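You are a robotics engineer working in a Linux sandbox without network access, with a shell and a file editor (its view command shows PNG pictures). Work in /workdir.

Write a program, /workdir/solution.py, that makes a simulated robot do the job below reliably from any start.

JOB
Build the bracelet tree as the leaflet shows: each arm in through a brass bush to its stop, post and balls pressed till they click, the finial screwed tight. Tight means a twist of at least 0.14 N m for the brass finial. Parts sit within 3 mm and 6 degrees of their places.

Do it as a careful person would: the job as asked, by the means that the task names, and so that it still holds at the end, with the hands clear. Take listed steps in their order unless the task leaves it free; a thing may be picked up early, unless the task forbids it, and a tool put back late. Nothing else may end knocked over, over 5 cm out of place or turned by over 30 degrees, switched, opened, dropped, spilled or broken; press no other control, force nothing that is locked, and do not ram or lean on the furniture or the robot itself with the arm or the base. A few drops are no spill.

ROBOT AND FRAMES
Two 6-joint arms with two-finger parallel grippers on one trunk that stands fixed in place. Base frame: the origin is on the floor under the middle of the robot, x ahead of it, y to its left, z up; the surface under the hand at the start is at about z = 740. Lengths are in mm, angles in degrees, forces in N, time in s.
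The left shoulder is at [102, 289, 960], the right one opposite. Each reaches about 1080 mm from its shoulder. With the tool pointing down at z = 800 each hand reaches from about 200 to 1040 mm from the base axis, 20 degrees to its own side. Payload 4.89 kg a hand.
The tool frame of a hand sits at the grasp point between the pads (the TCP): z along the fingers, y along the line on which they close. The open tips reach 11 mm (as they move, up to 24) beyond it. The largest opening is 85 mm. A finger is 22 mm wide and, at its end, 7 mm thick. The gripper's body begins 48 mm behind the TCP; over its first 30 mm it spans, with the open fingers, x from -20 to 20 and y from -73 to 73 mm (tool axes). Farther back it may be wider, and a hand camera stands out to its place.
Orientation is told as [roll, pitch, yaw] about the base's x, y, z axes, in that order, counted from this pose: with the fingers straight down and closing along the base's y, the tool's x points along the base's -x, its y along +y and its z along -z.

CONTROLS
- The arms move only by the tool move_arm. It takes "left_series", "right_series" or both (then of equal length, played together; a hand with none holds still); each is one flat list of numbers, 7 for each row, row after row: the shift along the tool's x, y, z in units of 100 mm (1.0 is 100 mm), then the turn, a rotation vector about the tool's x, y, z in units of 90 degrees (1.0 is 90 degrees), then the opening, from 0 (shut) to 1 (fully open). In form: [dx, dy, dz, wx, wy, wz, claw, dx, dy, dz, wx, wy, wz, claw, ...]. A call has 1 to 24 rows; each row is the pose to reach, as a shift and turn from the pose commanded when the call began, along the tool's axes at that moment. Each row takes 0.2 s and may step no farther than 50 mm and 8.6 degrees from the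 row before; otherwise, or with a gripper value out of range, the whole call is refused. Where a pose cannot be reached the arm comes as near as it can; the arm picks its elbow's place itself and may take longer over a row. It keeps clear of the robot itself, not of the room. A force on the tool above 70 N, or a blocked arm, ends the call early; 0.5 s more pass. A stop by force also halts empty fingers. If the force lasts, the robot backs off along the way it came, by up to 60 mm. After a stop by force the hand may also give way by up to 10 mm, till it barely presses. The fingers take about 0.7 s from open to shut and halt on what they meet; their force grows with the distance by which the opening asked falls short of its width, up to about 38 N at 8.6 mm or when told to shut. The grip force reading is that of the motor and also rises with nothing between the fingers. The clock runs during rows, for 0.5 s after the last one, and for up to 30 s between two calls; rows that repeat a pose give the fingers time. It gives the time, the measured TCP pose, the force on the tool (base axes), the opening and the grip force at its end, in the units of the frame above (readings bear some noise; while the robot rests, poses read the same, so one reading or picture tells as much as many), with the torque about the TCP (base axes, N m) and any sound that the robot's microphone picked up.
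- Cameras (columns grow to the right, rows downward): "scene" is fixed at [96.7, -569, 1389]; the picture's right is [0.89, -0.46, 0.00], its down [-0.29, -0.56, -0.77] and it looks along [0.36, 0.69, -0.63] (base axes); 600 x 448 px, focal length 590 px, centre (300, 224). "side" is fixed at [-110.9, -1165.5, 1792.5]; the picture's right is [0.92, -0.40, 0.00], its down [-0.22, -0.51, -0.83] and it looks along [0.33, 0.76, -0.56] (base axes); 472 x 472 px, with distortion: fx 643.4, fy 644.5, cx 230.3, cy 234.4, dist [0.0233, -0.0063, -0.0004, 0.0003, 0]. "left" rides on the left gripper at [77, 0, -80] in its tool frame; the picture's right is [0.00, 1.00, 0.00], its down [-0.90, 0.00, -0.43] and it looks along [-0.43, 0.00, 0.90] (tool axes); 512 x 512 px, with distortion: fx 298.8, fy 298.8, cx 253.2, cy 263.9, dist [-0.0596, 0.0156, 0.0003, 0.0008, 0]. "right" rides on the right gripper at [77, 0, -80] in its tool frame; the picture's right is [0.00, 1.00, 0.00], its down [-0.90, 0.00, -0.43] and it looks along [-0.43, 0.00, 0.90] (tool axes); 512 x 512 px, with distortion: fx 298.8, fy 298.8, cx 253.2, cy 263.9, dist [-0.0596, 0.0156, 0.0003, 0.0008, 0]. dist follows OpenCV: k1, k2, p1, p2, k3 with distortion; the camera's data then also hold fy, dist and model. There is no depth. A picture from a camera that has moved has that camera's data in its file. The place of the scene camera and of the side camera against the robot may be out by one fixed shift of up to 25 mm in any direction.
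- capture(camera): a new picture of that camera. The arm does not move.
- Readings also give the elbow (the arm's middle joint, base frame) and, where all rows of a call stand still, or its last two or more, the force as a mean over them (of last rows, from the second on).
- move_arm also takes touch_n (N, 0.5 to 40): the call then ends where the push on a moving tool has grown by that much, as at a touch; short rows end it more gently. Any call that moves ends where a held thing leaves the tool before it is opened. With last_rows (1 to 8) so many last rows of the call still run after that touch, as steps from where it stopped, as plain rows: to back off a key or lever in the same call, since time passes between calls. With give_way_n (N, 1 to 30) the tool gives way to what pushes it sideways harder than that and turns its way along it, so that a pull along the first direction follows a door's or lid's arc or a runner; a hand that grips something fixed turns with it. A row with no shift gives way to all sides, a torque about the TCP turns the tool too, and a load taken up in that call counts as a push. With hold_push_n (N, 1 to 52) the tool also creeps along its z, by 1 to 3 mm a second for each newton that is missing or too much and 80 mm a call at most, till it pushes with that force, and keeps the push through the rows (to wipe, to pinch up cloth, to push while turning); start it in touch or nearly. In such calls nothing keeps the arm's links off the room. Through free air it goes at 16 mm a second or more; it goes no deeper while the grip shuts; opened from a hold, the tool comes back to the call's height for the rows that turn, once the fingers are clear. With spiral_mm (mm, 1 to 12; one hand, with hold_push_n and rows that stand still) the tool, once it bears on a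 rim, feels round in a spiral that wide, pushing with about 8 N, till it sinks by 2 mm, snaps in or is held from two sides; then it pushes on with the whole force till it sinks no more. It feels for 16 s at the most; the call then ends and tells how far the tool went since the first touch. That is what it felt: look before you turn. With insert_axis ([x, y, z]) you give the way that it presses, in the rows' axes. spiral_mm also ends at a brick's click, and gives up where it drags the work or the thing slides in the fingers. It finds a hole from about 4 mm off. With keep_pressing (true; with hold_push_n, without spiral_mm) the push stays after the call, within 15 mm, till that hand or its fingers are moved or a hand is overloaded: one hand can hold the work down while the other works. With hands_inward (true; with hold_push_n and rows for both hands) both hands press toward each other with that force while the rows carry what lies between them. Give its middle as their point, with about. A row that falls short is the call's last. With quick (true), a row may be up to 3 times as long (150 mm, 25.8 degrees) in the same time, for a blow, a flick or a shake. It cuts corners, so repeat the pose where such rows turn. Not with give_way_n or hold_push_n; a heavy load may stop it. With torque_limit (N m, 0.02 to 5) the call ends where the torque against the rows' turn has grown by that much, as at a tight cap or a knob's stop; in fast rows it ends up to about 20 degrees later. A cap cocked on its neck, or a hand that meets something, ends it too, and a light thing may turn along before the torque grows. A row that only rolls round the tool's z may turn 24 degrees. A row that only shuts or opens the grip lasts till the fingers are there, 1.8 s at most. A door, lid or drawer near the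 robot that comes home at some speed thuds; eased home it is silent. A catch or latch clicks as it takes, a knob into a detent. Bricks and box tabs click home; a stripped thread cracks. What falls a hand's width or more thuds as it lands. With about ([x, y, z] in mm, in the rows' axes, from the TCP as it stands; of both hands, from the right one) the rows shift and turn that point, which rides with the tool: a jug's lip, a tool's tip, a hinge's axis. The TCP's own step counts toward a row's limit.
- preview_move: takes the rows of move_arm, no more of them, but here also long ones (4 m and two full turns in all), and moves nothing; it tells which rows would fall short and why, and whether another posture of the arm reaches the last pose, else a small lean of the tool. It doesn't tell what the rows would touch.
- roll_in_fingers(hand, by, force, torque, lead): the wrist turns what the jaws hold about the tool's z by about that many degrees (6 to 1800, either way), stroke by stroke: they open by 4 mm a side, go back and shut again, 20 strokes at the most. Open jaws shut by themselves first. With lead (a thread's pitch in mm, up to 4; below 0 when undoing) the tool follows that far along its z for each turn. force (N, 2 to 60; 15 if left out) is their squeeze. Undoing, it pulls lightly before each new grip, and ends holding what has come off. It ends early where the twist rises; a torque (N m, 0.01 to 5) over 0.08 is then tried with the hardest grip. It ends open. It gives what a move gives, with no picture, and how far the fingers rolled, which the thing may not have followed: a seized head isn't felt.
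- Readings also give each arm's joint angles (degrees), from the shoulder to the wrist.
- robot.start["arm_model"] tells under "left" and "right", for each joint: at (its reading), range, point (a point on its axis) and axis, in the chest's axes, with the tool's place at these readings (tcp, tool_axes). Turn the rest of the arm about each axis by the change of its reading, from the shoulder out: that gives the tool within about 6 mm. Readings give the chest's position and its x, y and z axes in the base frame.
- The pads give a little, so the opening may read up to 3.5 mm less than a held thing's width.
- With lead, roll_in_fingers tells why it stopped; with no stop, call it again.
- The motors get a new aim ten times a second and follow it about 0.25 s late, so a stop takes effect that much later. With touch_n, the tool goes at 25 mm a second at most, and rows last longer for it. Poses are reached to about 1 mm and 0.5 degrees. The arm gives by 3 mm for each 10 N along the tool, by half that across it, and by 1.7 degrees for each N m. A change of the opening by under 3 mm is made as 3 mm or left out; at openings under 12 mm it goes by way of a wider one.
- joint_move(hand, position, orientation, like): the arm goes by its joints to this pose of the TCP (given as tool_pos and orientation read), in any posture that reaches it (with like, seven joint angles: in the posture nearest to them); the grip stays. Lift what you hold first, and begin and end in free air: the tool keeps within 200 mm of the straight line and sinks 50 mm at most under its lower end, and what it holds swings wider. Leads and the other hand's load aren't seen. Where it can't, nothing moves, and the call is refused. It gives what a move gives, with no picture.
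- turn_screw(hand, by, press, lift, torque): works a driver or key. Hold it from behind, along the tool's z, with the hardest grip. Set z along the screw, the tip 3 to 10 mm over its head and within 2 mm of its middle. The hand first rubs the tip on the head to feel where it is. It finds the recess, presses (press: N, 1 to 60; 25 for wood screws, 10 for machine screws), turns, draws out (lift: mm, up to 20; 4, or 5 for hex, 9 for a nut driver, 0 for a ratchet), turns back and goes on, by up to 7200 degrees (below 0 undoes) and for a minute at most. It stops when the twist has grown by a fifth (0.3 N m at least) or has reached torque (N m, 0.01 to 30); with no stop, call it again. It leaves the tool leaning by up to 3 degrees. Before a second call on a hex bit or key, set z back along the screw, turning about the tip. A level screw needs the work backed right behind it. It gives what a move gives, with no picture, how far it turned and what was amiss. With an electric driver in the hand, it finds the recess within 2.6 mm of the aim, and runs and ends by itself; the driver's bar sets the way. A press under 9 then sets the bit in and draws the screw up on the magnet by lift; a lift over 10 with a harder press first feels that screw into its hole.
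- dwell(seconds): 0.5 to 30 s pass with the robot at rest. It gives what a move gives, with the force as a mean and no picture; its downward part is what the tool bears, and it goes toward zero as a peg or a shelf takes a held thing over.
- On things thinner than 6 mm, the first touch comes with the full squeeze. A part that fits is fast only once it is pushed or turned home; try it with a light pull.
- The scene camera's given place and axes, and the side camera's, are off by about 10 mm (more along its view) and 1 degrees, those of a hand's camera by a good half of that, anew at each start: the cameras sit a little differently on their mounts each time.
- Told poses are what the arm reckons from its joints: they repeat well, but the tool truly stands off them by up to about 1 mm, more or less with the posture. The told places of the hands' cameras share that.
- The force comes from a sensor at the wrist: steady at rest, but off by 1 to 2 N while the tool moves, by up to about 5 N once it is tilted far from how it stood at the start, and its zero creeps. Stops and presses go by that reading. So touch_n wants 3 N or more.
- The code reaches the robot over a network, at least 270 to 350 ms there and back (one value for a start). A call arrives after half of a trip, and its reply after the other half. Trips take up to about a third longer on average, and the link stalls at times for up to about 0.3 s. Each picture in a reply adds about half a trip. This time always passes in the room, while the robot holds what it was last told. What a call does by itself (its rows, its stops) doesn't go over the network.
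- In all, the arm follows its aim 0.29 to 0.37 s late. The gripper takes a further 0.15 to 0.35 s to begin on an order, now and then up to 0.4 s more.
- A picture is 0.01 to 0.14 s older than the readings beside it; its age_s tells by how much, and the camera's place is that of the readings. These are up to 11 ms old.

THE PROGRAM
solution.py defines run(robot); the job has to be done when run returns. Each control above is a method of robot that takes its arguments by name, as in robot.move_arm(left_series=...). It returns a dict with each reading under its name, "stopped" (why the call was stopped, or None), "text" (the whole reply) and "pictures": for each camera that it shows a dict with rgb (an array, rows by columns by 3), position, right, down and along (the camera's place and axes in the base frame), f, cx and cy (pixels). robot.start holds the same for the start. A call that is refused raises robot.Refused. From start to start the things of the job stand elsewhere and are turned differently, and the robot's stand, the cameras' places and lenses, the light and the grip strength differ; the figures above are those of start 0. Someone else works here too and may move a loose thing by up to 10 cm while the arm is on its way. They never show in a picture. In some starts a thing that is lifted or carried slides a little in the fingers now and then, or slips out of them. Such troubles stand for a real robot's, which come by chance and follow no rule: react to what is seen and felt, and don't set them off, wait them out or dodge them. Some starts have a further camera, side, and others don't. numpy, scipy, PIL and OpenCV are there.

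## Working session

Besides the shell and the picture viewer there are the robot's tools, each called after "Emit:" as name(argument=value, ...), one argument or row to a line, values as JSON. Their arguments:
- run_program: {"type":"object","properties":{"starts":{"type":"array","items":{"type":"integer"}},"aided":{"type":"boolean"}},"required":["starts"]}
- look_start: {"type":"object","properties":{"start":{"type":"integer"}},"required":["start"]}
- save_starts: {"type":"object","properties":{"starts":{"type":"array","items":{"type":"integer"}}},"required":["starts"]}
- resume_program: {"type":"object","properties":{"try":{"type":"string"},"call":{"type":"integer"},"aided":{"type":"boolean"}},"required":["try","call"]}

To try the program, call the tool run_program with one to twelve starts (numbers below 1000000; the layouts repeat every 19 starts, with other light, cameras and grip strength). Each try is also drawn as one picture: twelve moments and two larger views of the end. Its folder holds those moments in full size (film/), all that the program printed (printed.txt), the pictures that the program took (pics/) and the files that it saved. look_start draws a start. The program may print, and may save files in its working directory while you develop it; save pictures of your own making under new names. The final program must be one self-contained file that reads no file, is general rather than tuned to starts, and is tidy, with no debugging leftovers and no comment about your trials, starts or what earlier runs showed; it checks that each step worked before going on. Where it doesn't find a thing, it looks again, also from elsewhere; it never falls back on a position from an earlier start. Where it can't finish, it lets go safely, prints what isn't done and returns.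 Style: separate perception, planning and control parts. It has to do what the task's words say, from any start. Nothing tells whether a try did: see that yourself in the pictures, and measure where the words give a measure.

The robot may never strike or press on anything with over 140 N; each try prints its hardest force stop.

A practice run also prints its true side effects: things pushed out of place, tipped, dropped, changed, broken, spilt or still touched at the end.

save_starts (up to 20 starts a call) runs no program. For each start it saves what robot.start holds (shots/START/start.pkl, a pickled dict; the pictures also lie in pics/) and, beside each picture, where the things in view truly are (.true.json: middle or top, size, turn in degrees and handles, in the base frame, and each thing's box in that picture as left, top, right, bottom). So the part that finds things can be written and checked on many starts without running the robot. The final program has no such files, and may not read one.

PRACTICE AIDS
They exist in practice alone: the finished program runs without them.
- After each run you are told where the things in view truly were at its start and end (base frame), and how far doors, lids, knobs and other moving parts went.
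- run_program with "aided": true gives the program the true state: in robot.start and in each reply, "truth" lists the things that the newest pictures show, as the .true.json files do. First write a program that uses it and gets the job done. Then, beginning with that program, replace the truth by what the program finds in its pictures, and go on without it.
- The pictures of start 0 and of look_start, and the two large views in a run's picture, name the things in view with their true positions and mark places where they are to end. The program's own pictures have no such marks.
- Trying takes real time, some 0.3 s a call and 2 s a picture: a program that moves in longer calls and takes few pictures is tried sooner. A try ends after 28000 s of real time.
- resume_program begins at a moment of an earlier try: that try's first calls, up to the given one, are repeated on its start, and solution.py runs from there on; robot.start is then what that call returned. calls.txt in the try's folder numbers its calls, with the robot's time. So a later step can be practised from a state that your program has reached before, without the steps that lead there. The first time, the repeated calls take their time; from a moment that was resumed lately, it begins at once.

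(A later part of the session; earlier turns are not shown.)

View /workdir/v/a.png

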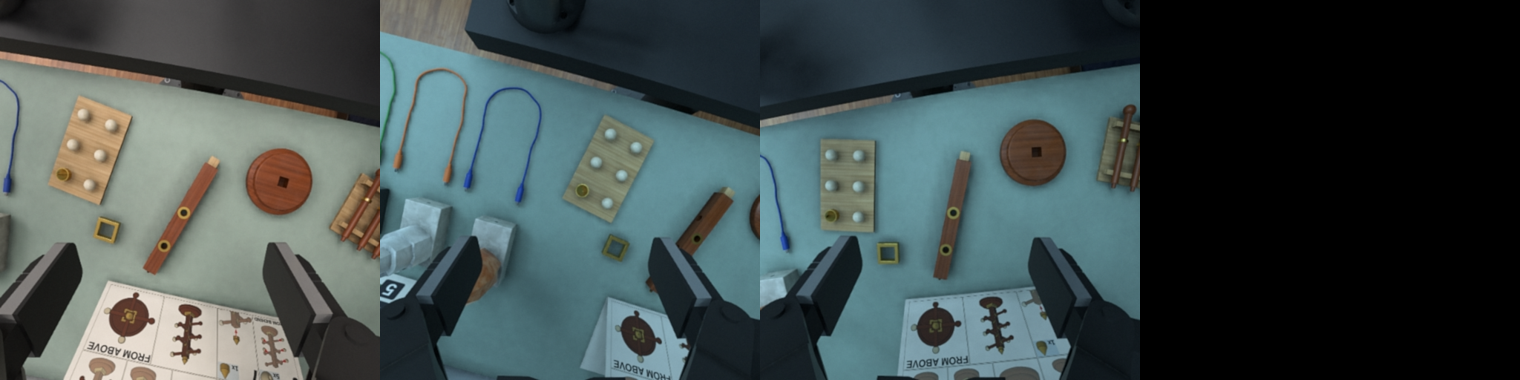

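```bash
cd /workdir && wc -l src/*.py && cat build.sh && cat src/10_geometry.py src/20_camera.py
```

```text
   411 src/10_geometry.py
   152 src/20_camera.py
   207 src/30_measure.py
   184 src/40_finding.py
   495 src/50_planning.py
   254 src/60_control.py
   254 src/65_sight.py
   487 src/70_job.py
  2444 total
#!/bin/bash
# ./build.sh        final file;   ./build.sh dev   with the dev hooks appended
cd /workdir; cat src/*.py > solution.py
if [ "$1" = dev ]; then printf '\n\n' >> solution.py; cat dev/${2:-hooks}.py >> solution.py; fi
python3 -m py_compile solution.py && wc -l solution.py
"""Builds the bracelet tree with two arms.

The parts of this file: geometry (frames, solids, shapes of the parts and of the robot),
perception (cameras, calibration, finding and measuring), planning (clearance, paths, choice of
views), control (moves and grips), and the steps of the job. Units: mm, degrees, N.
"""
import contextlib
import functools
import itertools
import math
import re

import cv2
import numpy as np
from scipy import ndimage
from scipy.optimize import least_squares
from scipy.spatial.transform import Rotation

# ----------------------------------------------------------------------------------------------
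# Geometry
# ----------------------------------------------------------------------------------------------

X, Y, Z = np.eye(3)
ORIGIN = np.zeros(3)
HANDS = ("left", "right")
TABLE = 740.0


class Setback(Exception):
    """A search, a move or a check has failed; the step may be tried again."""


class Blocked(Setback):
    """No free way leads to a pose."""


def norm(v):
    return np.linalg.norm(v, axis=-1)


def unit(v):
    v = np.asarray(v, float)
    return v / np.maximum(norm(v), 1e-9)[..., None]


def wrap(angle, period=360.0):
    return (angle + period / 2) % period - period / 2


def heading(azimuth):
    return np.array([math.cos(math.radians(azimuth)), math.sin(math.radians(azimuth)), 0.0])


def azimuth_of(v):
    return math.degrees(math.atan2(v[1], v[0]))


def angle_between(a, b):
    return math.degrees(math.acos(np.clip(unit(a) @ unit(b), -1, 1)))


def rotation(vector):
    return Rotation.from_rotvec(vector, degrees=True).as_matrix()


def rotation_vector(matrix):
    return Rotation.from_matrix(matrix).as_rotvec(degrees=True)


def axes(z, x):
    """The rotation with the given z axis whose x axis is nearest to the given one."""
    z = unit(z)
    x = unit(x - z * (z @ x))
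    return np.column_stack([x, np.cross(z, x), z])


def pose(position=(0, 0, 0), matrix=None):
    result = np.eye(4)
    result[:3, 3] = position
    if matrix is not None:
        result[:3, :3] = matrix
    return result


def inverse(t):
    return pose(-t[:3, :3].T @ t[:3, 3], t[:3, :3].T)


def place(t, points):
    return np.asarray(points, float) @ t[:3, :3].T + t[:3, 3]


def shifted(t, shift):
    return pose(t[:3, 3] + shift, t[:3, :3])


def upright(position, yaw):
    return pose(position, rotation(Z * yaw))


def separation(a, b):
    """Distance and angle between two poses."""
    return norm(a[:3, 3] - b[:3, 3]), norm(rotation_vector(a[:3, :3].T @ b[:3, :3]))


def blend(a, b, share):
    turn = rotation(share * rotation_vector(a[:3, :3].T @ b[:3, :3]))
    return pose(a[:3, 3] + share * (b[:3, 3] - a[:3, 3]), a[:3, :3] @ turn)


def line(a, b, step, turn=7.5):
    """Poses on the straight way from a (left out) to b."""
    distance, angle = separation(a, b)
    count = max(1, math.ceil(max(distance / step, angle / turn)))
    return [blend(a, b, (i + 1) / count) for i in range(count)]


def leaning(azimuth, lean):
    """Tool axes for fingers that point down, leaning toward the azimuth, camera behind."""
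    return rotation(Z * azimuth) @ rotation(-Y * lean) @ np.diag([-1.0, 1.0, -1.0])


RED, BRASS, PALE, WHITE, DARK, GREEN, OTHER = range(7)
BOX, CYLINDER, SPHERE = (0, 0, 0), (1, 1, 0), (1, 1, 1)


class Solids:
    """Boxes, cylinders and spheres, held in arrays for distance and ray queries."""

    def __init__(self, frames=(), half=(), round_axes=(), colour=()):
        self.frames = np.asarray(frames, float).reshape(-1, 4, 4)
        self.half = np.asarray(half, float).reshape(-1, 3)
        self.round_axes = np.asarray(round_axes, float).reshape(-1, 3)
        self.colour = np.asarray(colour, int)

    def _arrays(self):
        return self.frames, self.half, self.round_axes, self.colour

    def __len__(self):
        return len(self.half)

    def __getitem__(self, index):
        return Solids(*(a[index] for a in self._arrays()))

    def __add__(self, other):
        return Solids(*(np.concatenate(pair) for pair in zip(self._arrays(), other._arrays())))

    def at(self, t):
        return Solids(t @ self.frames, self.half, self.round_axes, self.colour)

    def grown(self, margin):
        return Solids(self.frames, self.half + margin, self.round_axes, self.colour)

    def _local(self, points):
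        matrices = self.frames[:, :3, :3]
        return points @ matrices - self.frames[:, None, :3, 3] @ matrices

    def distance(self, points):
        """Signed distance of each point from each solid: solids by points."""
        local = self._local(points)
        mask = self.round_axes[:, None]
        radial = norm(local * mask) - self.half[:, :1]
        gaps = np.where(mask > 0, -1e6, np.abs(local) - self.half[:, None])
        gaps[..., 0] = np.where(mask[..., 0] > 0, radial, gaps[..., 0])
        return norm(np.maximum(gaps, 0)) + np.minimum(gaps.max(-1), 0)

    def first_hit(self, origin, rays, grow=0.0):
        """Range and colour of what each ray meets first (inf and OTHER for nothing)."""
        if not len(self):
            return np.full(len(rays), np.inf), np.full(len(rays), OTHER)
        start = self._local(origin[None])
        way = rays @ self.frames[:, :3, :3]
        way = np.where(np.abs(way) < 1e-9, 1e-9, way)
        half, mask = self.half[:, None] + grow, self.round_axes[:, None]
        near = ((-np.sign(way) * half - start) / way).max(-1)
        far = ((np.sign(way) * half - start) / way).min(-1)
        a = (way * way * mask).sum(-1) + 1e-12
        b = (way * start * mask).sum(-1)
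        square = b * b - a * ((start * start * mask).sum(-1) - half[..., 0] ** 2)
        root = np.sqrt(np.maximum(square, 0))
        near, far = np.maximum(near, (-b - root) / a), np.minimum(far, (-b + root) / a)
        ranges = np.where((square >= 0) & (near < far) & (near > 0), near, np.inf)
        nearest = ranges.min(0)
        return nearest, np.where(np.isfinite(nearest), self.colour[ranges.argmin(0)], OTHER)

    def spheres(self):
        """Rows of centre and radius that fill the solids."""
        rows = []
        for frame, half, mask in zip(self.frames, self.half, self.round_axes):
            radius = half[0] if mask[0] else half.min()
            span = np.maximum(half - radius, 0) * (1 - mask)
            ticks = [np.linspace(-s, s, 1 + math.ceil(2 * s / max(radius, 11))) for s in span]
            rows += [[*place(frame, p), radius] for p in itertools.product(*ticks)]
        return np.array(rows).reshape(-1, 4)


def box(centre, size, colour=OTHER, matrix=None):
    return Solids(pose(centre, matrix), np.array(size) / 2, BOX, [colour])


def rod(a, b, radius, colour=OTHER):
    a, b = np.asarray(a, float), np.asarray(b, float)
    matrix = axes(b - a, np.eye(3)[np.abs(b - a).argmin()])
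    return Solids(pose((a + b) / 2, matrix), [radius, radius, norm(b - a) / 2], CYLINDER, [colour])


def globe(centre, radius, colour=OTHER):
    return Solids(pose(centre), [radius] * 3, SPHERE, [colour])


def union(solids):
    return sum(solids, Solids())


class Shape:
    """A kind of part: its solids, the flat marks on its faces, the width that the fingers hold,
    and the turn about its z after which it fits its seat again (None for a round one)."""

    def __init__(self, name, solids, marks=Solids(), width=0.0, period=None):
        self.name, self.solids, self.marks = name, solids, marks
        self.width, self.period = width, period
        self.middle = np.average(solids.frames[:, :3, 3], 0, solids.half.prod(1))


class Part:
    """A thing of some shape. It lies loose, or rides on a carrier: a hand or another part.

    astray: it has to be looked for. bed: where it lay when it was taken."""

    def __init__(self, shape, at):
        self.shape, self.carrier, self.offset = shape, None, at
        self.astray, self.bed = False, at

    @property
    def pose(self):
        return self.offset if self.carrier is None else self.carrier.pose @ self.offset

    @pose.setter
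    def pose(self, at):
        self.offset = at if self.carrier is None else inverse(self.carrier.pose) @ at

    @property
    def position(self):
        return self.pose[:3, 3]

    @property
    def solids(self):
        return self.shape.solids.at(self.pose)

    def attach(self, carrier):
        self.carrier, self.pose = carrier, self.pose

    def fall(self):
        self.attach(None)
        self.pose, self.astray = shifted(self.pose, Z * (TABLE - self.position[2])), True


# The post's frame: origin at the shoulder above the tenon, z up, x out of the face with three
# bushes, y out of the face with two. An arm's frame: z toward its pin, origin on the post's axis
# when it is at its stop. A ball's frame: origin at its centre, z out of its hole.
FOOT_HEIGHT = 30.0
POST_SIDE, POST_HEIGHT, TENON_LENGTH, STUD_LENGTH = 30.0, 254.5, 18.5, 9.0
HOLES = [(X, 70.0), (X, 150.0), (X, 230.0), (Y, 110.0), (Y, 190.0)]
KNOB, KNOB_RADIUS, SHOULDER, PIN_TIP = -82.7, 11.5, 72.0, 82.0
ARM_PLAY = SHOULDER - POST_SIDE / 2
BALL_RADIUS, BALL_FLAT = 12.0, 9.0
THREAD_LEAD = 1.0


def _post_marks():
    marks = Solids()
    for normal, height in HOLES:
        face = normal * POST_SIDE / 2
        marks += rod(Z * height + face * 0.99, Z * height + face * 1.01, 12.5, BRASS)
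        for side in (face, -face):
            marks += rod(Z * height + side * 0.99, Z * height + side * 1.01, 7.2, DARK)
    return marks


FOOT = Shape("foot", rod(-30 * Z, -16 * Z, 70, RED) + rod(-16 * Z, -0.8 * Z, 60, RED),
             box((0, 0, 0), (20.4, 20.4, 0.02), DARK))
POST = Shape("post", box(Z * POST_HEIGHT / 2, (POST_SIDE, POST_SIDE, POST_HEIGHT), RED)
             + box(-Z * TENON_LENGTH / 2, (19.5, 19.5, TENON_LENGTH), PALE)
             + rod(Z * POST_HEIGHT, Z * (POST_HEIGHT + STUD_LENGTH), 2.8, BRASS),
             _post_marks(), width=POST_SIDE, period=90)
COLLAR = Shape("collar", union(box((19.3, 0, 8), (7, 45.6, 16), BRASS).at(upright((0, 0, 0), a))
                               for a in (0, 90, 180, 270)), width=46, period=90)
ARM = Shape("arm", globe(KNOB * Z, KNOB_RADIUS, RED) + rod(KNOB * Z, (SHOULDER - 1) * Z, 6.85, RED)
            + rod((SHOULDER - 1) * Z, (PIN_TIP - 0.7) * Z, 3.9, RED)
            + rod(-20.2 * Z, -15 * Z, 9.45, BRASS), width=14)
BALL = Shape("ball", globe((0, 0, 0), BALL_RADIUS, WHITE), width=24)
FINIAL = Shape("finial", rod(0 * Z, 12 * Z, 14.2, BRASS)
               + union(globe(z * Z, 0.455 * (35.5 - z), BRASS) for z in (12, 17, 21.5, 25.5, 29, 32)),
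               width=28)
ARM_ENDS = Shape("arm", ARM.solids[[0, 3]] + BALL.solids.at(pose(Z * PIN_TIP)))


def tip_reach(opening):
    """How far the finger tips stand beyond the TCP."""
    return 24 - 0.93 * (57 - math.sqrt(57 ** 2 - (opening / 2 - 5.1) ** 2))


def _link(a, b, width, thickness):
    a, b = np.asarray(a, float), np.asarray(b, float)
    return box((a + b) / 2, (width, thickness, norm(b - a) + thickness), matrix=axes(b - a, X))


@functools.cache
def gripper_solids(opening):
    """Fingers, palm, camera and last wrist link, in the tool frame."""
    tip, gap = tip_reach(opening), opening / 2
    solids = (box((0, 0, -76), (30, 80, 56)) + rod(-103 * Z, -295 * Z, 39)
              + box((-44, 0, -103), (22, 40, 38)) + rod((35, 0, -125), (75, 0, -108), 6)
              + box((84, 0, -101), (27, 42, 25), matrix=rotation(-25.5 * Y)))
    for side in (-1, 1):
        mirror = np.array([1, side, 1])
        bend = mirror * (0, 56 + 0.1 * opening, -65 - 0.28 * opening)
        solids += box(mirror * (0, gap + 6.5, tip - 19), (22, 13, 38))
        solids += _link(mirror * (0, gap + 7, tip - 46), mirror * (0, 13, -80), 39, 13)
        solids += _link(mirror * (0, gap + 24, tip - 51), bend, 28, 15)
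        solids += _link(bend, mirror * (0, 33, -88), 28, 15)
    return solids


class Kinematics:
    """One six-joint arm, elbow up and wrist unflipped. Joint angles are in degrees."""

    UPPER, FORE, OFFSET, WRIST, TOOL = 425.0, 392.0, 134.0, 100.0, 242.0
    LOW = np.array([-100, -60, 18, 15, 22, -168])
    HIGH = np.array([100, 90, 157.5, 215, 143, 168])

    def __init__(self, base):
        self.base = np.asarray(base, float)
        self.side = math.copysign(1, base[1])

    def inverse(self, tool):
        """Joint angles for a tool pose, or None where it is out of reach."""
        z, back = tool[:3, 2], -tool[:3, 0]
        wrist = tool[:3, 3] - self.TOOL * z - self.base
        radius = math.hypot(wrist[0], wrist[1])
        if radius <= self.OFFSET:
            return None
        azimuth = azimuth_of(wrist) + self.side * math.degrees(math.asin(self.OFFSET / radius))
        out, lateral = heading(azimuth), heading(azimuth + 90)
        link = unit(np.cross(z, lateral))
        joint = wrist - self.WRIST * link
        u, v = joint @ out, joint[2]
        cosine = (u * u + v * v - self.UPPER ** 2 - self.FORE ** 2) / (2 * self.UPPER * self.FORE)
        if abs(cosine) > 1:
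            return None
        elbow = math.acos(cosine)
        shoulder = math.atan2(u, v) - math.atan2(self.FORE * math.sin(elbow),
                                                 self.UPPER + self.FORE * cosine)
        pitch = shoulder + elbow + math.atan2(link[2], link @ out)
        roll = -self.side * math.atan2(np.cross(link, back) @ z, link @ back)
        swing = math.acos(np.clip(-self.side * (z @ lateral), -1, 1))
        return np.array([-self.side * azimuth, *np.degrees([shoulder, elbow, pitch, swing, roll])])

    def allows(self, q):
        return q is not None and bool(np.all((q >= self.LOW) & (q <= self.HIGH)))

    def forward(self, q):
        """Tool poses and skeleton points for rows of joint angles.

        The points: shoulder, upper arm's start and end, forearm's start and end, and the middles
        of the last two wrist joints."""
        q = np.radians(np.atleast_2d(q)).T[..., None]
        out = X * np.cos(q[0]) - self.side * Y * np.sin(q[0])
        lateral = np.cross(Z, out)
        inward = -self.side * self.OFFSET * lateral
        elbow = self.base + self.UPPER * (out * np.sin(q[1]) + Z * np.cos(q[1]))
        end = elbow + self.FORE * (out * np.sin(q[1] + q[2]) + Z * np.cos(q[1] + q[2]))
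        link = out * np.cos(q[1] + q[2] - q[3]) - Z * np.sin(q[1] + q[2] - q[3])
        wrist = end + inward + self.WRIST * link
        z = np.sin(q[4]) * np.cross(lateral, link) - self.side * np.cos(q[4]) * lateral
        x = self.side * np.sin(q[5]) * np.cross(z, link) - np.cos(q[5]) * link
        tools = np.tile(np.eye(4), (len(z), 1, 1))
        tools[:, :3] = np.stack([x, np.cross(z, x), z, wrist + self.TOOL * z], -1)
        shoulder = np.broadcast_to(self.base, out.shape)
        return tools, np.stack([shoulder, shoulder + inward, elbow + inward, elbow, end,
                                end + inward, wrist], 1)

    def link_solids(self, q):
        """Base, shoulder, upper arm, elbow, forearm and two wrist links, in this order."""
        p = self.forward(q)[1][0]

        def housing(a, b, radius):
            way = unit(b - a)
            return rod(a - radius * way, b + radius * way, radius)

        return (rod(p[0] - 165 * Z, p[0] + 70 * Z, 72) + housing(p[0], p[1], 63)
                + rod(p[1], p[2], 50) + housing(p[2], p[3], 62) + rod(p[3], p[4], 42)
                + housing(p[4], p[5], 45) + housing(p[5], p[6], 45))


class Limb:
    """What is known of one arm: joint angles, the tool's pose, the opening, the held part, and
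    joint angles that it has turned out not to reach."""

    def __init__(self, name, base):
        self.name, self.kinematics, self.barred = name, Kinematics(base), []
        self.joints, self.pose, self.opening, self.load = np.zeros(6), np.eye(4), 0.0, None

    @property
    def position(self):
        return self.pose[:3, 3]

    @property
    def solids(self):
        gripper = gripper_solids(round(self.opening)).at(self.pose)
        return self.kinematics.link_solids(self.joints) + gripper

# ----------------------------------------------------------------------------------------------
# Perception: cameras and their calibration
# ----------------------------------------------------------------------------------------------

CAMERA_MOUNT = pose((77, 0, -80), np.column_stack([Y, (-0.9023, 0, -0.4312), (-0.4312, 0, 0.9023)]))


class Camera:
    """A hand's camera: its lens, how it truly sits on its mount, and its colour cast."""

    def __init__(self, picture):
        self.focal = np.array([picture["f"], picture.get("fy", picture["f"])])
        self.centre = np.array([picture["cx"], picture["cy"]])
        self.distortion = np.array(picture.get("dist", np.zeros(5)), float)
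        self.size = np.array(picture["rgb"].shape[1::-1])
        self.correction = np.eye(4)
        self.cast = np.zeros(2)

    def pixels(self, local):
        """Pixels of points in the camera's frame; far off the picture for those not in view."""
        x, y = np.moveaxis(local[..., :2] / np.maximum(local[..., 2:], 1e-3), -1, 0)
        k1, k2, p1, p2, k3 = self.distortion
        r2 = x * x + y * y
        gain = 1 + r2 * (k1 + r2 * (k2 + r2 * k3))
        bent = np.stack([x * gain + 2 * p1 * x * y + p2 * (r2 + 2 * x * x),
                         y * gain + 2 * p2 * x * y + p1 * (r2 + 2 * y * y)], -1)
        return np.where(r2[..., None] < 2.5, bent * self.focal + self.centre, -1e4)

    def directions(self, pixels):
        matrix = np.diag([*self.focal, 1.0])
        matrix[:2, 2] = self.centre
        flat = cv2.undistortPoints(np.array(pixels, float).reshape(-1, 1, 2), matrix,
                                   self.distortion).reshape(-1, 2)
        return unit(np.column_stack([flat, np.ones(len(flat))]))


def sample(image, pixels):
    """An image's values at rows and columns of pixels; zero outside it."""
    grid = pixels.astype(np.float32)
    return cv2.remap(image, grid[..., 0], grid[..., 1], cv2.INTER_LINEAR)


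class View:
    """A camera at a pose, with what it saw there and the robot's solids that were in its way."""

    def __init__(self, camera, told, robot, rgb=None):
        self.camera, self.told, self.robot, self.rgb = camera, told, robot, rgb
        self.nudge = np.zeros(3)
        if rgb is not None:
            self.image = cv2.GaussianBlur(rgb.astype(np.float32), (0, 0), 0.6)

    @property
    def pose(self):
        return shifted(self.told @ self.camera.correction, self.nudge)

    def project(self, points):
        return self.camera.pixels(place(inverse(self.pose), points))

    def shows(self, pixels, border):
        return np.all((pixels > border) & (pixels < self.camera.size - 1 - border), -1)

    def tints(self, colours):
        """Redness, yellowness and brightness of colours, as logarithms, without the cast."""
        r, g, b = np.moveaxis(np.log(colours + 8), -1, 0)
        return r - g - self.camera.cast[0], g - b - self.camera.cast[1], (r + g + b) / 3

    def likeness(self, colour):
        """For each pixel, from 0 to 1, how well it fits a colour."""
        red, yellow, bright = self.tints(self.image)
        tests = {RED: [(red - 0.18) / 0.12, (red - yellow + 0.1) / 0.1],
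                 BRASS: [(yellow - 0.34) / 0.14, (yellow - red - 0.15) / 0.12],
                 WHITE: [(red + 0.06) / 0.04, (0.12 - red) / 0.04, (0.22 - yellow) / 0.05,
                         (bright - 4.3) / 0.3],
                 GREEN: [(-0.04 - red) / 0.04, (red + 0.26) / 0.04, (yellow + 0.05) / 0.04,
                         (0.22 - yellow) / 0.04, (bright - 3.6) / 0.3]}[colour]
        return np.clip(np.min(tests, 0), 0, 1).astype(np.float32)

    def open_pixels(self, screens):
        """For each pixel, whether it looks past the robot and past other solids."""
        ticks = [np.arange(4, size, 8) for size in self.camera.size]
        rays = self.camera.directions(np.stack(np.meshgrid(*ticks), -1)) @ self.pose[:3, :3].T
        ranges = (self.robot + screens).first_hit(self.pose[:3, 3], rays, 1.5)[0]
        clear = (ranges > (self.pose[2, 3] - TABLE) / np.maximum(-rays[:, 2], 1e-3) - 10)
        clear = ndimage.binary_erosion(clear.reshape(len(ticks[1]), -1), border_value=1)
        return cv2.resize(clear.astype(np.float32), tuple(self.camera.size))


def balance_colours(views):
    """Sets a camera's colour cast from the table top, the commonest greenish tint in its views."""
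    red, yellow, bright = np.concatenate([v.tints(v.image[::8, ::8]) for v in views], 1)
    greenish = (np.abs(red + 0.12) < 0.09) & (np.abs(yellow - 0.06) < 0.13) & (bright > 4.3)
    if greenish.mean() > 0.05:
        views[0].camera.cast += np.median(red[greenish]) + 0.115, np.median(yellow[greenish]) - 0.06


def told_camera_pose(picture):
    return pose(picture["position"], axes(picture["along"], np.asarray(picture["right"], float)))


class Matches:
    """Features that pairs of one camera's views have in common."""

    def __init__(self, views):
        sift = cv2.SIFT_create(contrastThreshold=0.015, enable_precise_upscale=True)
        found = [sift.detectAndCompute(cv2.cvtColor(v.rgb, cv2.COLOR_RGB2GRAY), None) for v in views]
        pairs, pixels = [], []
        for i, j in itertools.combinations(range(len(views)), 2):
            (points_i, codes_i), (points_j, codes_j) = found[i], found[j]
            if min(len(points_i), len(points_j)) < 2:
                continue
            for best, second in cv2.BFMatcher().knnMatch(codes_i, codes_j, k=2):
                a, b = points_i[best.queryIdx], points_j[best.trainIdx]
                if best.distance < 0.8 * second.distance and a.size < 12 < math.dist(a.pt, b.pt):
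                    pairs.append((i, j))
                    pixels += [a.pt, b.pt]
        self.told = np.array([v.told for v in views])
        self.pairs = np.array(pairs, int).reshape(-1, 2)
        self.rays = views[0].camera.directions(pixels).reshape(-1, 2, 3) if pixels else None

    def meet(self, correction):
        """Where the two rays of each match meet, by how many pixels they miss, and the sine of
        the angle between them."""
        frames = (self.told @ correction)[self.pairs]
        rays = np.einsum("nkij,nkj->nki", frames[..., :3, :3], self.rays)
        baseline = frames[:, 1, :3, 3] - frames[:, 0, :3, 3]
        sides = np.cross(baseline[:, None], rays)
        miss = 300 * (sides[:, 0] * rays[:, 1]).sum(1) / np.sqrt((sides ** 2).sum((1, 2)) + 1e-9)
        across = np.cross(rays[:, 0], rays[:, 1])
        depth = (sides[:, 1] * across).sum(1) / ((across ** 2).sum(1) + 1e-9)
        return frames[:, 0, :3, 3] + depth[:, None] * rays[:, 0], miss, norm(across) * (depth > 60)


def calibrate(views):
    """Finds how a camera sits on its mount. Returns the points that its views agree on."""
    matches = Matches(views)
    if matches.rays is None:
        return np.zeros((0, 3))
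    _, miss, sine = matches.meet(np.eye(4))
    usable = (np.abs(miss) < 15) & (sine > 0.08)

    def residuals(x):
        return matches.meet(pose(x[:3], rotation(x[3:])))[1][usable]

    x = np.zeros(6)
    if usable.sum() > 100:
        for scale in (4, 1, 0.4):
            x = least_squares(residuals, x, loss="cauchy", f_scale=scale).x
    views[0].camera.correction = pose(x[:3], rotation(x[3:]))
    points, miss, sine = matches.meet(views[0].camera.correction)
    return points[usable & (np.abs(miss) < 0.6) & (sine > 0.15)]
```

```bash
cd /workdir && cat src/30_measure.py
```

```text
# ----------------------------------------------------------------------------------------------
# Perception: measuring a part by its edges
# ----------------------------------------------------------------------------------------------

EDGE_SPACING = 2.0
COLOUR_STEP = np.array([[1.3, -1.3, 0], [0, 1.3, -1.3], [0.25, 0.25, 0.25]]).T


def _segment(a, b):
    count = max(2, min(60, int(norm(b - a) / EDGE_SPACING)))
    shares = (np.arange(count)[:, None] + 0.5) / count
    return a + shares * (b - a), np.tile(unit(b - a), (count, 1))


def _circle(centre, matrix, radius):
    count = int(np.clip(2 * math.pi * radius / EDGE_SPACING, 14, 100))
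    angles = np.arange(count)[:, None] * 2 * math.pi / count
    u, v = matrix[:, 0], matrix[:, 1]
    return (centre + radius * (u * np.cos(angles) + v * np.sin(angles)),
            v * np.cos(angles) - u * np.sin(angles))


def _curves(half, mask, eye):
    """The curves that may bound one solid for an eye in its frame, as points and tangents."""
    radius, flat = half[0], half[2] < 0.2
    if mask[2]:
        share = (radius / norm(eye)) ** 2
        matrix = axes(eye, np.eye(3)[np.abs(eye).argmin()])
        return [_circle(eye * share, matrix, radius * math.sqrt(1 - share))]
    if mask[0]:
        curves = [_circle(Z * z, np.eye(3), radius) for z in ([0] if flat else [-half[2], half[2]])]
        if not flat and norm(eye[:2]) > radius:
            swing = math.degrees(math.acos(radius / norm(eye[:2])))
            for side in (-swing, swing):
                rim = radius * heading(azimuth_of(eye) + side)
                curves.append(_segment(rim - Z * half[2], rim + Z * half[2]))
        return curves
    curves = []
    for axis, (i, j) in enumerate([(1, 2), (0, 2), (0, 1)]):
        for a, b in itertools.product((-1, 1), repeat=2):
            if (a * eye[i] > half[i]) != (b * eye[j] > half[j]) and not (flat and axis == 2):
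                middle = np.zeros(3)
                middle[[i, j]] = a * half[i], b * half[j]
                way = np.eye(3)[axis] * half[axis]
                curves.append(_segment(middle - way, middle + way))
    return curves


class Edges:
    """Samples of a part's edges that a view can see against another colour."""

    def __init__(self, shape, at, view, others):
        eye = view.pose[:3, 3]
        solids = shape.solids.at(at)
        drawn = solids + shape.marks.at(at)
        rows = []
        for index, frame in enumerate(drawn.frames):
            local_eye = place(inverse(frame), eye)
            if index >= len(solids) and abs(unit(local_eye)[2]) < 0.3:
                continue
            for points, tangents in _curves(drawn.half[index], drawn.round_axes[index], local_eye):
                rows.append(np.column_stack([place(frame, points), tangents @ frame[:3, :3].T,
                                             np.full(len(points), index)]))
        rows = np.concatenate(rows)
        rows = rows[view.shows(view.project(rows[:, :3]), 6)]
        points, tangents, index = rows[:, :3], rows[:, 3:6], rows[:, 6].astype(int)
        ranges, rays = norm(points - eye), unit(points - eye)
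        outward = np.cross(rays, tangents)
        sideways = norm(outward)
        outward = unit(outward)
        outward *= np.sign(((points - drawn.frames[index, :3, 3]) * outward).sum(1))[:, None]
        scene = solids + others
        clear = (sideways > 0.3) & (scene.first_hit(eye, rays, -0.4)[0] > ranges - 0.5)
        clear &= view.robot.first_hit(eye, rays, 1.5)[0] > ranges
        beside, behind = scene.first_hit(eye, unit(rays + 0.006 * outward))
        keep = clear & (behind != drawn.colour[index]) & (beside > ranges - 25)
        self.points, self.index, self.behind = points[keep], index[keep], behind[keep]
        self.colour = drawn.colour[self.index]
        self.pixels = view.project(self.points)
        along = unit(view.project(self.points + 0.1 * tangents[keep]) - self.pixels)
        self.normals = along[:, ::-1] * (1, -1)
        away = view.project(self.points + 0.1 * outward[keep]) - self.pixels
        self.normals *= np.sign((away * self.normals).sum(1))[:, None]
        self.gradient = np.stack([((view.project(self.points + 0.1 * axis) - self.pixels)
                                   * self.normals).sum(1) * 10 for axis in np.eye(3)], 1)

    def jacobian(self, pivot):
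        """Pixels along each normal for a shift (mm) and turn (degrees) in the pivot's frame."""
        gradient = self.gradient @ pivot[:3, :3]
        lever = place(inverse(pivot), self.points)
        return np.column_stack([gradient, np.radians(np.cross(lever, gradient))])

    def nearness(self, pivot, focus):
        return 1 / (1 + (norm(self.points - pivot[:3, 3]) / focus) ** 2)

    def search(self, view, span):
        """Offsets and strengths of the steps of the right kind along each sample's normal."""
        offsets = np.arange(-span - 2.5, span + 2.6, 0.5)
        lines = self.pixels[:, None] + offsets[:, None] * self.normals[:, None]
        along = self.normals[:, None, ::-1] * (1, -1)
        colours = sum(sample(view.image, lines + k * along) for k in (-1, 0, 1)) / 3
        slope = norm((colours[:, 6:-2] - colours[:, 2:-6]) @ COLOUR_STEP)
        before, here, after = slope[:, :-2], slope[:, 1:-1], slope[:, 2:]
        peak = (here >= before) & (here > after)
        exact = offsets[5:-5] + 0.25 * (after - before) / np.maximum(2 * here - before - after, 1e-6)
        inner, outer = view.tints(colours[:, 1:-9]), view.tints(colours[:, 9:-1])
        red, yellow, bright = (a - b for a, b in zip(inner, outer))
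        gold, gold_outside = (y - 0.5 * np.maximum(r, 0) for r, y, _ in (inner, outer))
        contrast = here / (colours[:, 5:-5].mean(-1) + 25)
        kind = self.colour[:, None]
        fitting = np.select(
            [kind == RED, kind == BRASS, kind == DARK, kind == PALE],
            [np.minimum(red / np.maximum(0.6 * inner[0], 0.25), inner[0] / 0.25),
             np.minimum((gold - gold_outside) / np.maximum(0.75 * gold, 0.28), gold / 0.3),
             -bright / 0.4, np.where(self.behind[:, None] == RED, -red, red + yellow) / 0.25],
            (0.4 - np.hypot(inner[0], inner[1])) / 0.12)
        return exact, peak * np.clip(fitting, 0, 1) * np.clip(contrast / 0.2, 0, 1)


class Fit:
    """A measured pose, with the number of edges expected there and the share of them found."""

    def __init__(self, at, found):
        self.pose, self.count = at, len(found)
        self.support = float(np.mean(found)) if len(found) else 0.0

    @property
    def good(self):
        return self.support > 0.42 and self.count >= 14

    @property
    def evidence(self):
        return self.count * (self.support - 0.35)


class Subject:
    """Something to measure: a shape near a pose, among other solids.

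    doubt: how far the pose may be off along and about the shape's own axes, at the pivot.
    focus: the distance from the pivot within which edges count most."""

    def __init__(self, shape, at, doubt, others, pivot=None, focus=1000.0):
        self.shape, self.pose, self.others, self.focus = shape, at, others, focus
        self.hinge = pose(shape.middle if pivot is None else pivot)
        self.stiffness = 1.5 / np.square(np.maximum(doubt, 0.01))

    def information(self, view):
        """What a view would tell of the pose: the inverse of its covariance at the pivot."""
        edges, pivot = Edges(self.shape, self.pose, view, self.others), self.pose @ self.hinge
        jacobian, nearness = edges.jacobian(pivot), edges.nearness(pivot, self.focus)
        return (jacobian.T * nearness) @ jacobian / (1 + nearness.sum() / 40)


def _pick(offsets, strengths, expected, spread):
    """For each sample the likeliest step near where it is expected, and its weight."""
    likely = strengths * np.exp(-0.5 * ((offsets - expected[:, None]) / spread) ** 2)
    best = np.arange(len(likely)), likely.argmax(1)
    return offsets[best], likely[best]


def _fit_edges(subjects, views, span, slack):
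    """Fits the subjects' poses, and a small shift of each view, searching so many pixels around."""
    first = 6 * len(subjects)
    prior = np.diag(np.concatenate([*(s.stiffness for s in subjects),
                                    np.full(3 * len(views), 1.5 / slack ** 2)]))
    poses, total = [subject.pose for subject in subjects], np.zeros(len(prior))
    for reach, widening in ((span, 30), (min(span, 4), 2), (2, 1)):
        blocks = []
        for (i, subject), (j, view) in itertools.product(enumerate(subjects), enumerate(views)):
            nudge = slice(first + 3 * j, first + 3 * j + 3)
            view.nudge, pivot = total[nudge].copy(), poses[i] @ subject.hinge
            edges = Edges(subject.shape, poses[i], view, subject.others)
            if len(edges.points):
                jacobian = np.zeros((len(edges.points), len(prior)))
                jacobian[:, 6 * i:6 * i + 6], jacobian[:, nudge] = edges.jacobian(pivot), -edges.gradient
                blocks.append((jacobian, edges.nearness(pivot, widening * subject.focus),
                               np.full(len(jacobian), i), *edges.search(view, reach)))
        if not blocks:
            return [Fit(subject.pose, []) for subject in subjects]
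        jacobian, nearness, owner, offsets, strengths = map(np.concatenate, zip(*blocks))
        step = np.zeros(len(prior))
        for spread in np.geomspace(reach * 0.6, max(0.6, reach * 0.15), 10):
            seen, weights = _pick(offsets, strengths, jacobian @ step, spread)
            weighted = jacobian.T * weights * nearness / max(1.0, spread / 2)
            step = np.linalg.solve(weighted @ jacobian + prior, weighted @ seen - prior @ total)
        total += step
        poses = [at @ s.hinge @ pose(move[:3], rotation(move[3:])) @ inverse(s.hinge)
                 for at, s, move in zip(poses, subjects, step[:first].reshape(-1, 6))]
    found = _pick(offsets, strengths, jacobian @ step, 1.2)[1] > 0.3
    return [Fit(at, found[owner == i]) for i, at in enumerate(poses)]


def measure(subjects, views, slack=0.01):
    """Fits for subjects that the same views show: a near search, and a wide one if that isn't
    well supported. slack: by how many mm the views may disagree."""
    fits = _fit_edges(subjects, views, 10, slack)
    if min(fit.support for fit in fits) > 0.8:
        return fits
    return max(fits, _fit_edges(subjects, views, 26, slack),
               key=lambda fits: sum(fit.support for fit in fits))


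def likeliest(shape, poses, doubt, others, views):
    """The fit, begun from one of some poses, for which the views hold most evidence."""
    return max((_fit_edges([Subject(shape, at, doubt, others)], views, 10, 0.01)[0] for at in poses),
               key=lambda fit: fit.evidence)
```

```bash
cd /workdir && cat src/40_finding.py
```

```text
# ----------------------------------------------------------------------------------------------
# Perception: the room and the loose parts
# ----------------------------------------------------------------------------------------------

LEAFLET_WIDTH, LEAFLET_TOP = 420.0, TABLE + 268


def find_leaflet(points):
    """The frame of the leaning sheet that holds most of the points: origin at its middle, x along
    it, z out of its front."""
    points = points[(points[:, 2] > TABLE + 25) & (points[:, 2] < LEAFLET_TOP)]
    if len(points) < 30:
        raise Setback("the leaflet isn't seen")
    random, best = np.random.default_rng(0), np.zeros(len(points), bool)
    for a, b, c in points[random.integers(len(points), size=(400, 3))]:
        normal = unit(np.cross(b - a, c - a))
        near = (np.abs((points - a) @ normal) < 6) & (norm(points - a) < LEAFLET_WIDTH)
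        if 0.15 < abs(normal[2]) < 0.85 and near.sum() > best.sum():
            best = near
    if best.sum() < 30:
        raise Setback("the leaflet isn't seen")
    middle = points[best].mean(0)
    normal = np.linalg.svd(points[best] - middle, full_matrices=False)[2][2]
    normal *= np.sign(normal[2])
    frame = pose(middle, axes(normal, np.cross(Z, normal)))
    across = np.percentile(place(inverse(frame), points[best])[:, 0], (0.5, 99.5)).mean()
    return frame @ pose((across, ((TABLE + LEAFLET_TOP) / 2 - middle[2]) / frame[2, 1], 0))


def leaflet_solids(leaflet):
    """The sheet and the prop behind it."""
    length, width = (LEAFLET_TOP - TABLE) / leaflet[2, 1], LEAFLET_WIDTH + 40
    top = place(leaflet, (0, length / 2, 0))
    prop = box((-25, 0, (TABLE - top[2]) / 2), (50, width, top[2] - TABLE))
    return (box((0, 0, -10), (width, length, 20)).at(leaflet)
            + prop.at(upright(top, azimuth_of(leaflet[:3, 2]))))


def level_grid(low, high, step, height):
    xs, ys = (np.arange(a, b, step) for a, b in zip(low, high))
    return np.stack(np.meshgrid(xs, ys, [height], indexing="ij"), -1)[:, :, 0]


class Room:
    """The table top's extent, and what stands on it, from where the views see the bare table."""

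    CELL, TALLEST = 20, 280

    def __init__(self, views):
        self.views = views
        self.bare = [cv2.erode(v.likeness(GREEN), np.ones((3, 3))) * v.open_pixels(Solids())
                     for v in views]
        grid = level_grid((100, -1100), (1300, 1300), 5, TABLE)
        seen = grid[ndimage.binary_opening(self._free(grid), iterations=3)][:, :2]
        if len(seen) < 2000:
            raise Setback("the table isn't seen")
        self.low, self.high = np.percentile(seen, (0.1, 99.9), axis=0)

    def _free(self, grid):
        return np.any([sample(bare, view.project(grid)) > 0.5
                       for view, bare in zip(self.views, self.bare)], 0)

    def walls(self):
        """Whatever lies beyond the table's far edge and ends counts as a wall."""
        (_, right), (far, left) = self.low, self.high
        return (box((far + 205, 0, 1000), (400, 4000, 2000))
                + box((0, left + 205, 1000), (4000, 400, 2000))
                + box((0, right - 205, 1000), (4000, 400, 2000)))

    def clutter(self, known):
        """Blocks over the places, away from the known solids, where something may stand."""
        ground = level_grid(self.low + 30, self.high - 20, self.CELL, TABLE)
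        heights = np.full(ground.shape[:2], self.TALLEST)
        for height in (220, 160, 110, 60, 30, 0):
            heights[self._free(ground + Z * height)] = height
        for height in range(20, self.TALLEST, 40):
            gaps = known.distance(ground.reshape(-1, 3) + Z * height).min(0)
            heights[gaps.reshape(heights.shape) < (60 if height == 20 else 35)] = 0
        heights = ndimage.maximum_filter(heights, 2, origin=-1)[::2, ::2]
        blocks = []
        for row, points in zip(heights, ground[::2, ::2] + self.CELL / 2 * (X + Y)):
            for height, run in itertools.groupby(zip(row, points), key=lambda cell: cell[0]):
                run = np.array([point for _, point in run])
                if height > 30:
                    size = (2 * self.CELL, 2 * self.CELL * len(run), height)
                    blocks.append(box(run.mean(0) + Z * height / 2, size))
        return union(blocks)


def lying(height):
    return pose(Z * (TABLE + height), axes(X, Y))


class Resting:
    """How a shape rests on the table: its pose at no yaw, the yaw after which its outline repeats,
    the poses that share that outline, and how far a first guess may be off."""

    def __init__(self, at, period, variants, doubt):
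        self.pose, self.period, self.variants, self.doubt = at, period, variants, doubt


def _turns(*angles):
    return [upright((0, 0, 0), angle) for angle in angles]


def _both_ways(variants, length):
    return variants + [pose(Z * length, rotation(180 * Y)) @ variant for variant in variants]


RESTING = {
    FOOT: Resting(pose(Z * (TABLE + FOOT_HEIGHT)), 1, _turns(*range(0, 90, 15)), [6, 6, 1, 0, 0, 8]),
    POST: Resting(lying(POST_SIDE / 2) @ pose(-Z * POST_HEIGHT / 2), 180,
                  _both_ways(_turns(0, 90, 180, 270), POST_HEIGHT), [4, 4, 6, 2, 2, 0]),
    COLLAR: Resting(pose(Z * TABLE), 90, _turns(0), [5, 5, 1, 0, 0, 5]),
    ARM: Resting(lying(24) @ pose(Z * 6), 180, _both_ways(_turns(0), -12), [4, 6, 6, 1.5, 2, 0]),
    BALL: Resting(pose(Z * (TABLE + 17), rotation(180 * Y)), 1, _turns(0), [5, 5, 1.5, 0, 0, 0]),
    FINIAL: Resting(pose(Z * (TABLE + 8)), 1, _turns(0), [5, 5, 1.5, 0, 0, 0]),
}


class Finder:
    """Looks for loose parts in an area of the table."""

    STEP = 2.5

    def __init__(self, views, low, high, screens):
        self.views, self.low, self.high = views, low, high
        self.open = [view.open_pixels(screens) for view in views]

    def _weights(self, points):
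        """For each view, how well it sees the points: steeply, from near and unhindered."""
        weights = []
        for view, clear in zip(self.views, self.open):
            way = view.pose[:3, 3] - points
            steep = way[..., 2] / norm(way)
            weights.append(sample(clear, view.project(points)) * steep ** 8 * (400 / norm(way)) ** 2)
        return np.array(weights)

    def _outline(self, solids, height):
        """A filter that answers to the solids' outline from above."""
        reach = self.STEP * math.ceil((norm(solids.frames[:, :2, 3]) + norm(solids.half)).max()
                                      / self.STEP + 4)
        grid = level_grid((-reach,) * 2, (reach + 1,) * 2, self.STEP, height)
        colours = solids.first_hit(Z * 1e5, unit(grid.reshape(-1, 3) - Z * 1e5))[1]
        colours = colours.reshape(grid.shape[:2])
        inside = colours == solids.colour[0]
        around = ndimage.binary_dilation(inside, iterations=3) & (colours == OTHER)
        return inside / inside.sum() - 1.5 * around / around.sum()

    def guesses(self, shape):
        """Poses at which a shape may rest, the likeliest first, each with its best views."""
        resting = RESTING[shape]
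        solids = shape.solids.at(resting.pose)
        height = place(resting.pose, shape.middle)[2] + (10 if shape is FOOT else 4)
        grid = level_grid(self.low, self.high, self.STEP, height)
        weights = self._weights(grid) + 1e-6
        plan = sum(w * sample(v.likeness(solids.colour[0]), v.project(grid))
                   for v, w in zip(self.views, weights)) / weights.sum(0)
        yaws = np.arange(0, resting.period, 5)
        scores = np.array([cv2.filter2D(plan, -1, self._outline(solids.at(upright(ORIGIN, yaw)), height))
                           for yaw in yaws])
        score = scores.max(0)
        while score.max() > 0.25:
            cell = np.unravel_index(score.argmax(), score.shape)
            guess = upright(grid[cell] * (1, 1, 0), yaws[scores[:, *cell].argmax()]) @ resting.pose
            gaps = shape.solids.at(guess).distance(grid.reshape(-1, 3)).min(0)
            score[gaps.reshape(score.shape) < 14] = score[cell] = 0
            yield guess, [self.views[i] for i in np.argsort(-weights[:, *cell])[:4]]

    def find(self, shape, count, others):
        """Fits for up to so many parts of a shape, away from the other solids."""
        resting, fits = RESTING[shape], []
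        for guess, views in self.guesses(shape):
            if len(others) and others.distance(place(guess, shape.middle)[None]).min() < 8:
                continue
            fit = likeliest(shape, [guess @ v for v in resting.variants], resting.doubt, others, views)
            if fit.good and fit.support > 0.55:
                fits.append(fit)
                others += shape.solids.at(fit.pose)
            if len(fits) == count:
                break
        return fits
```

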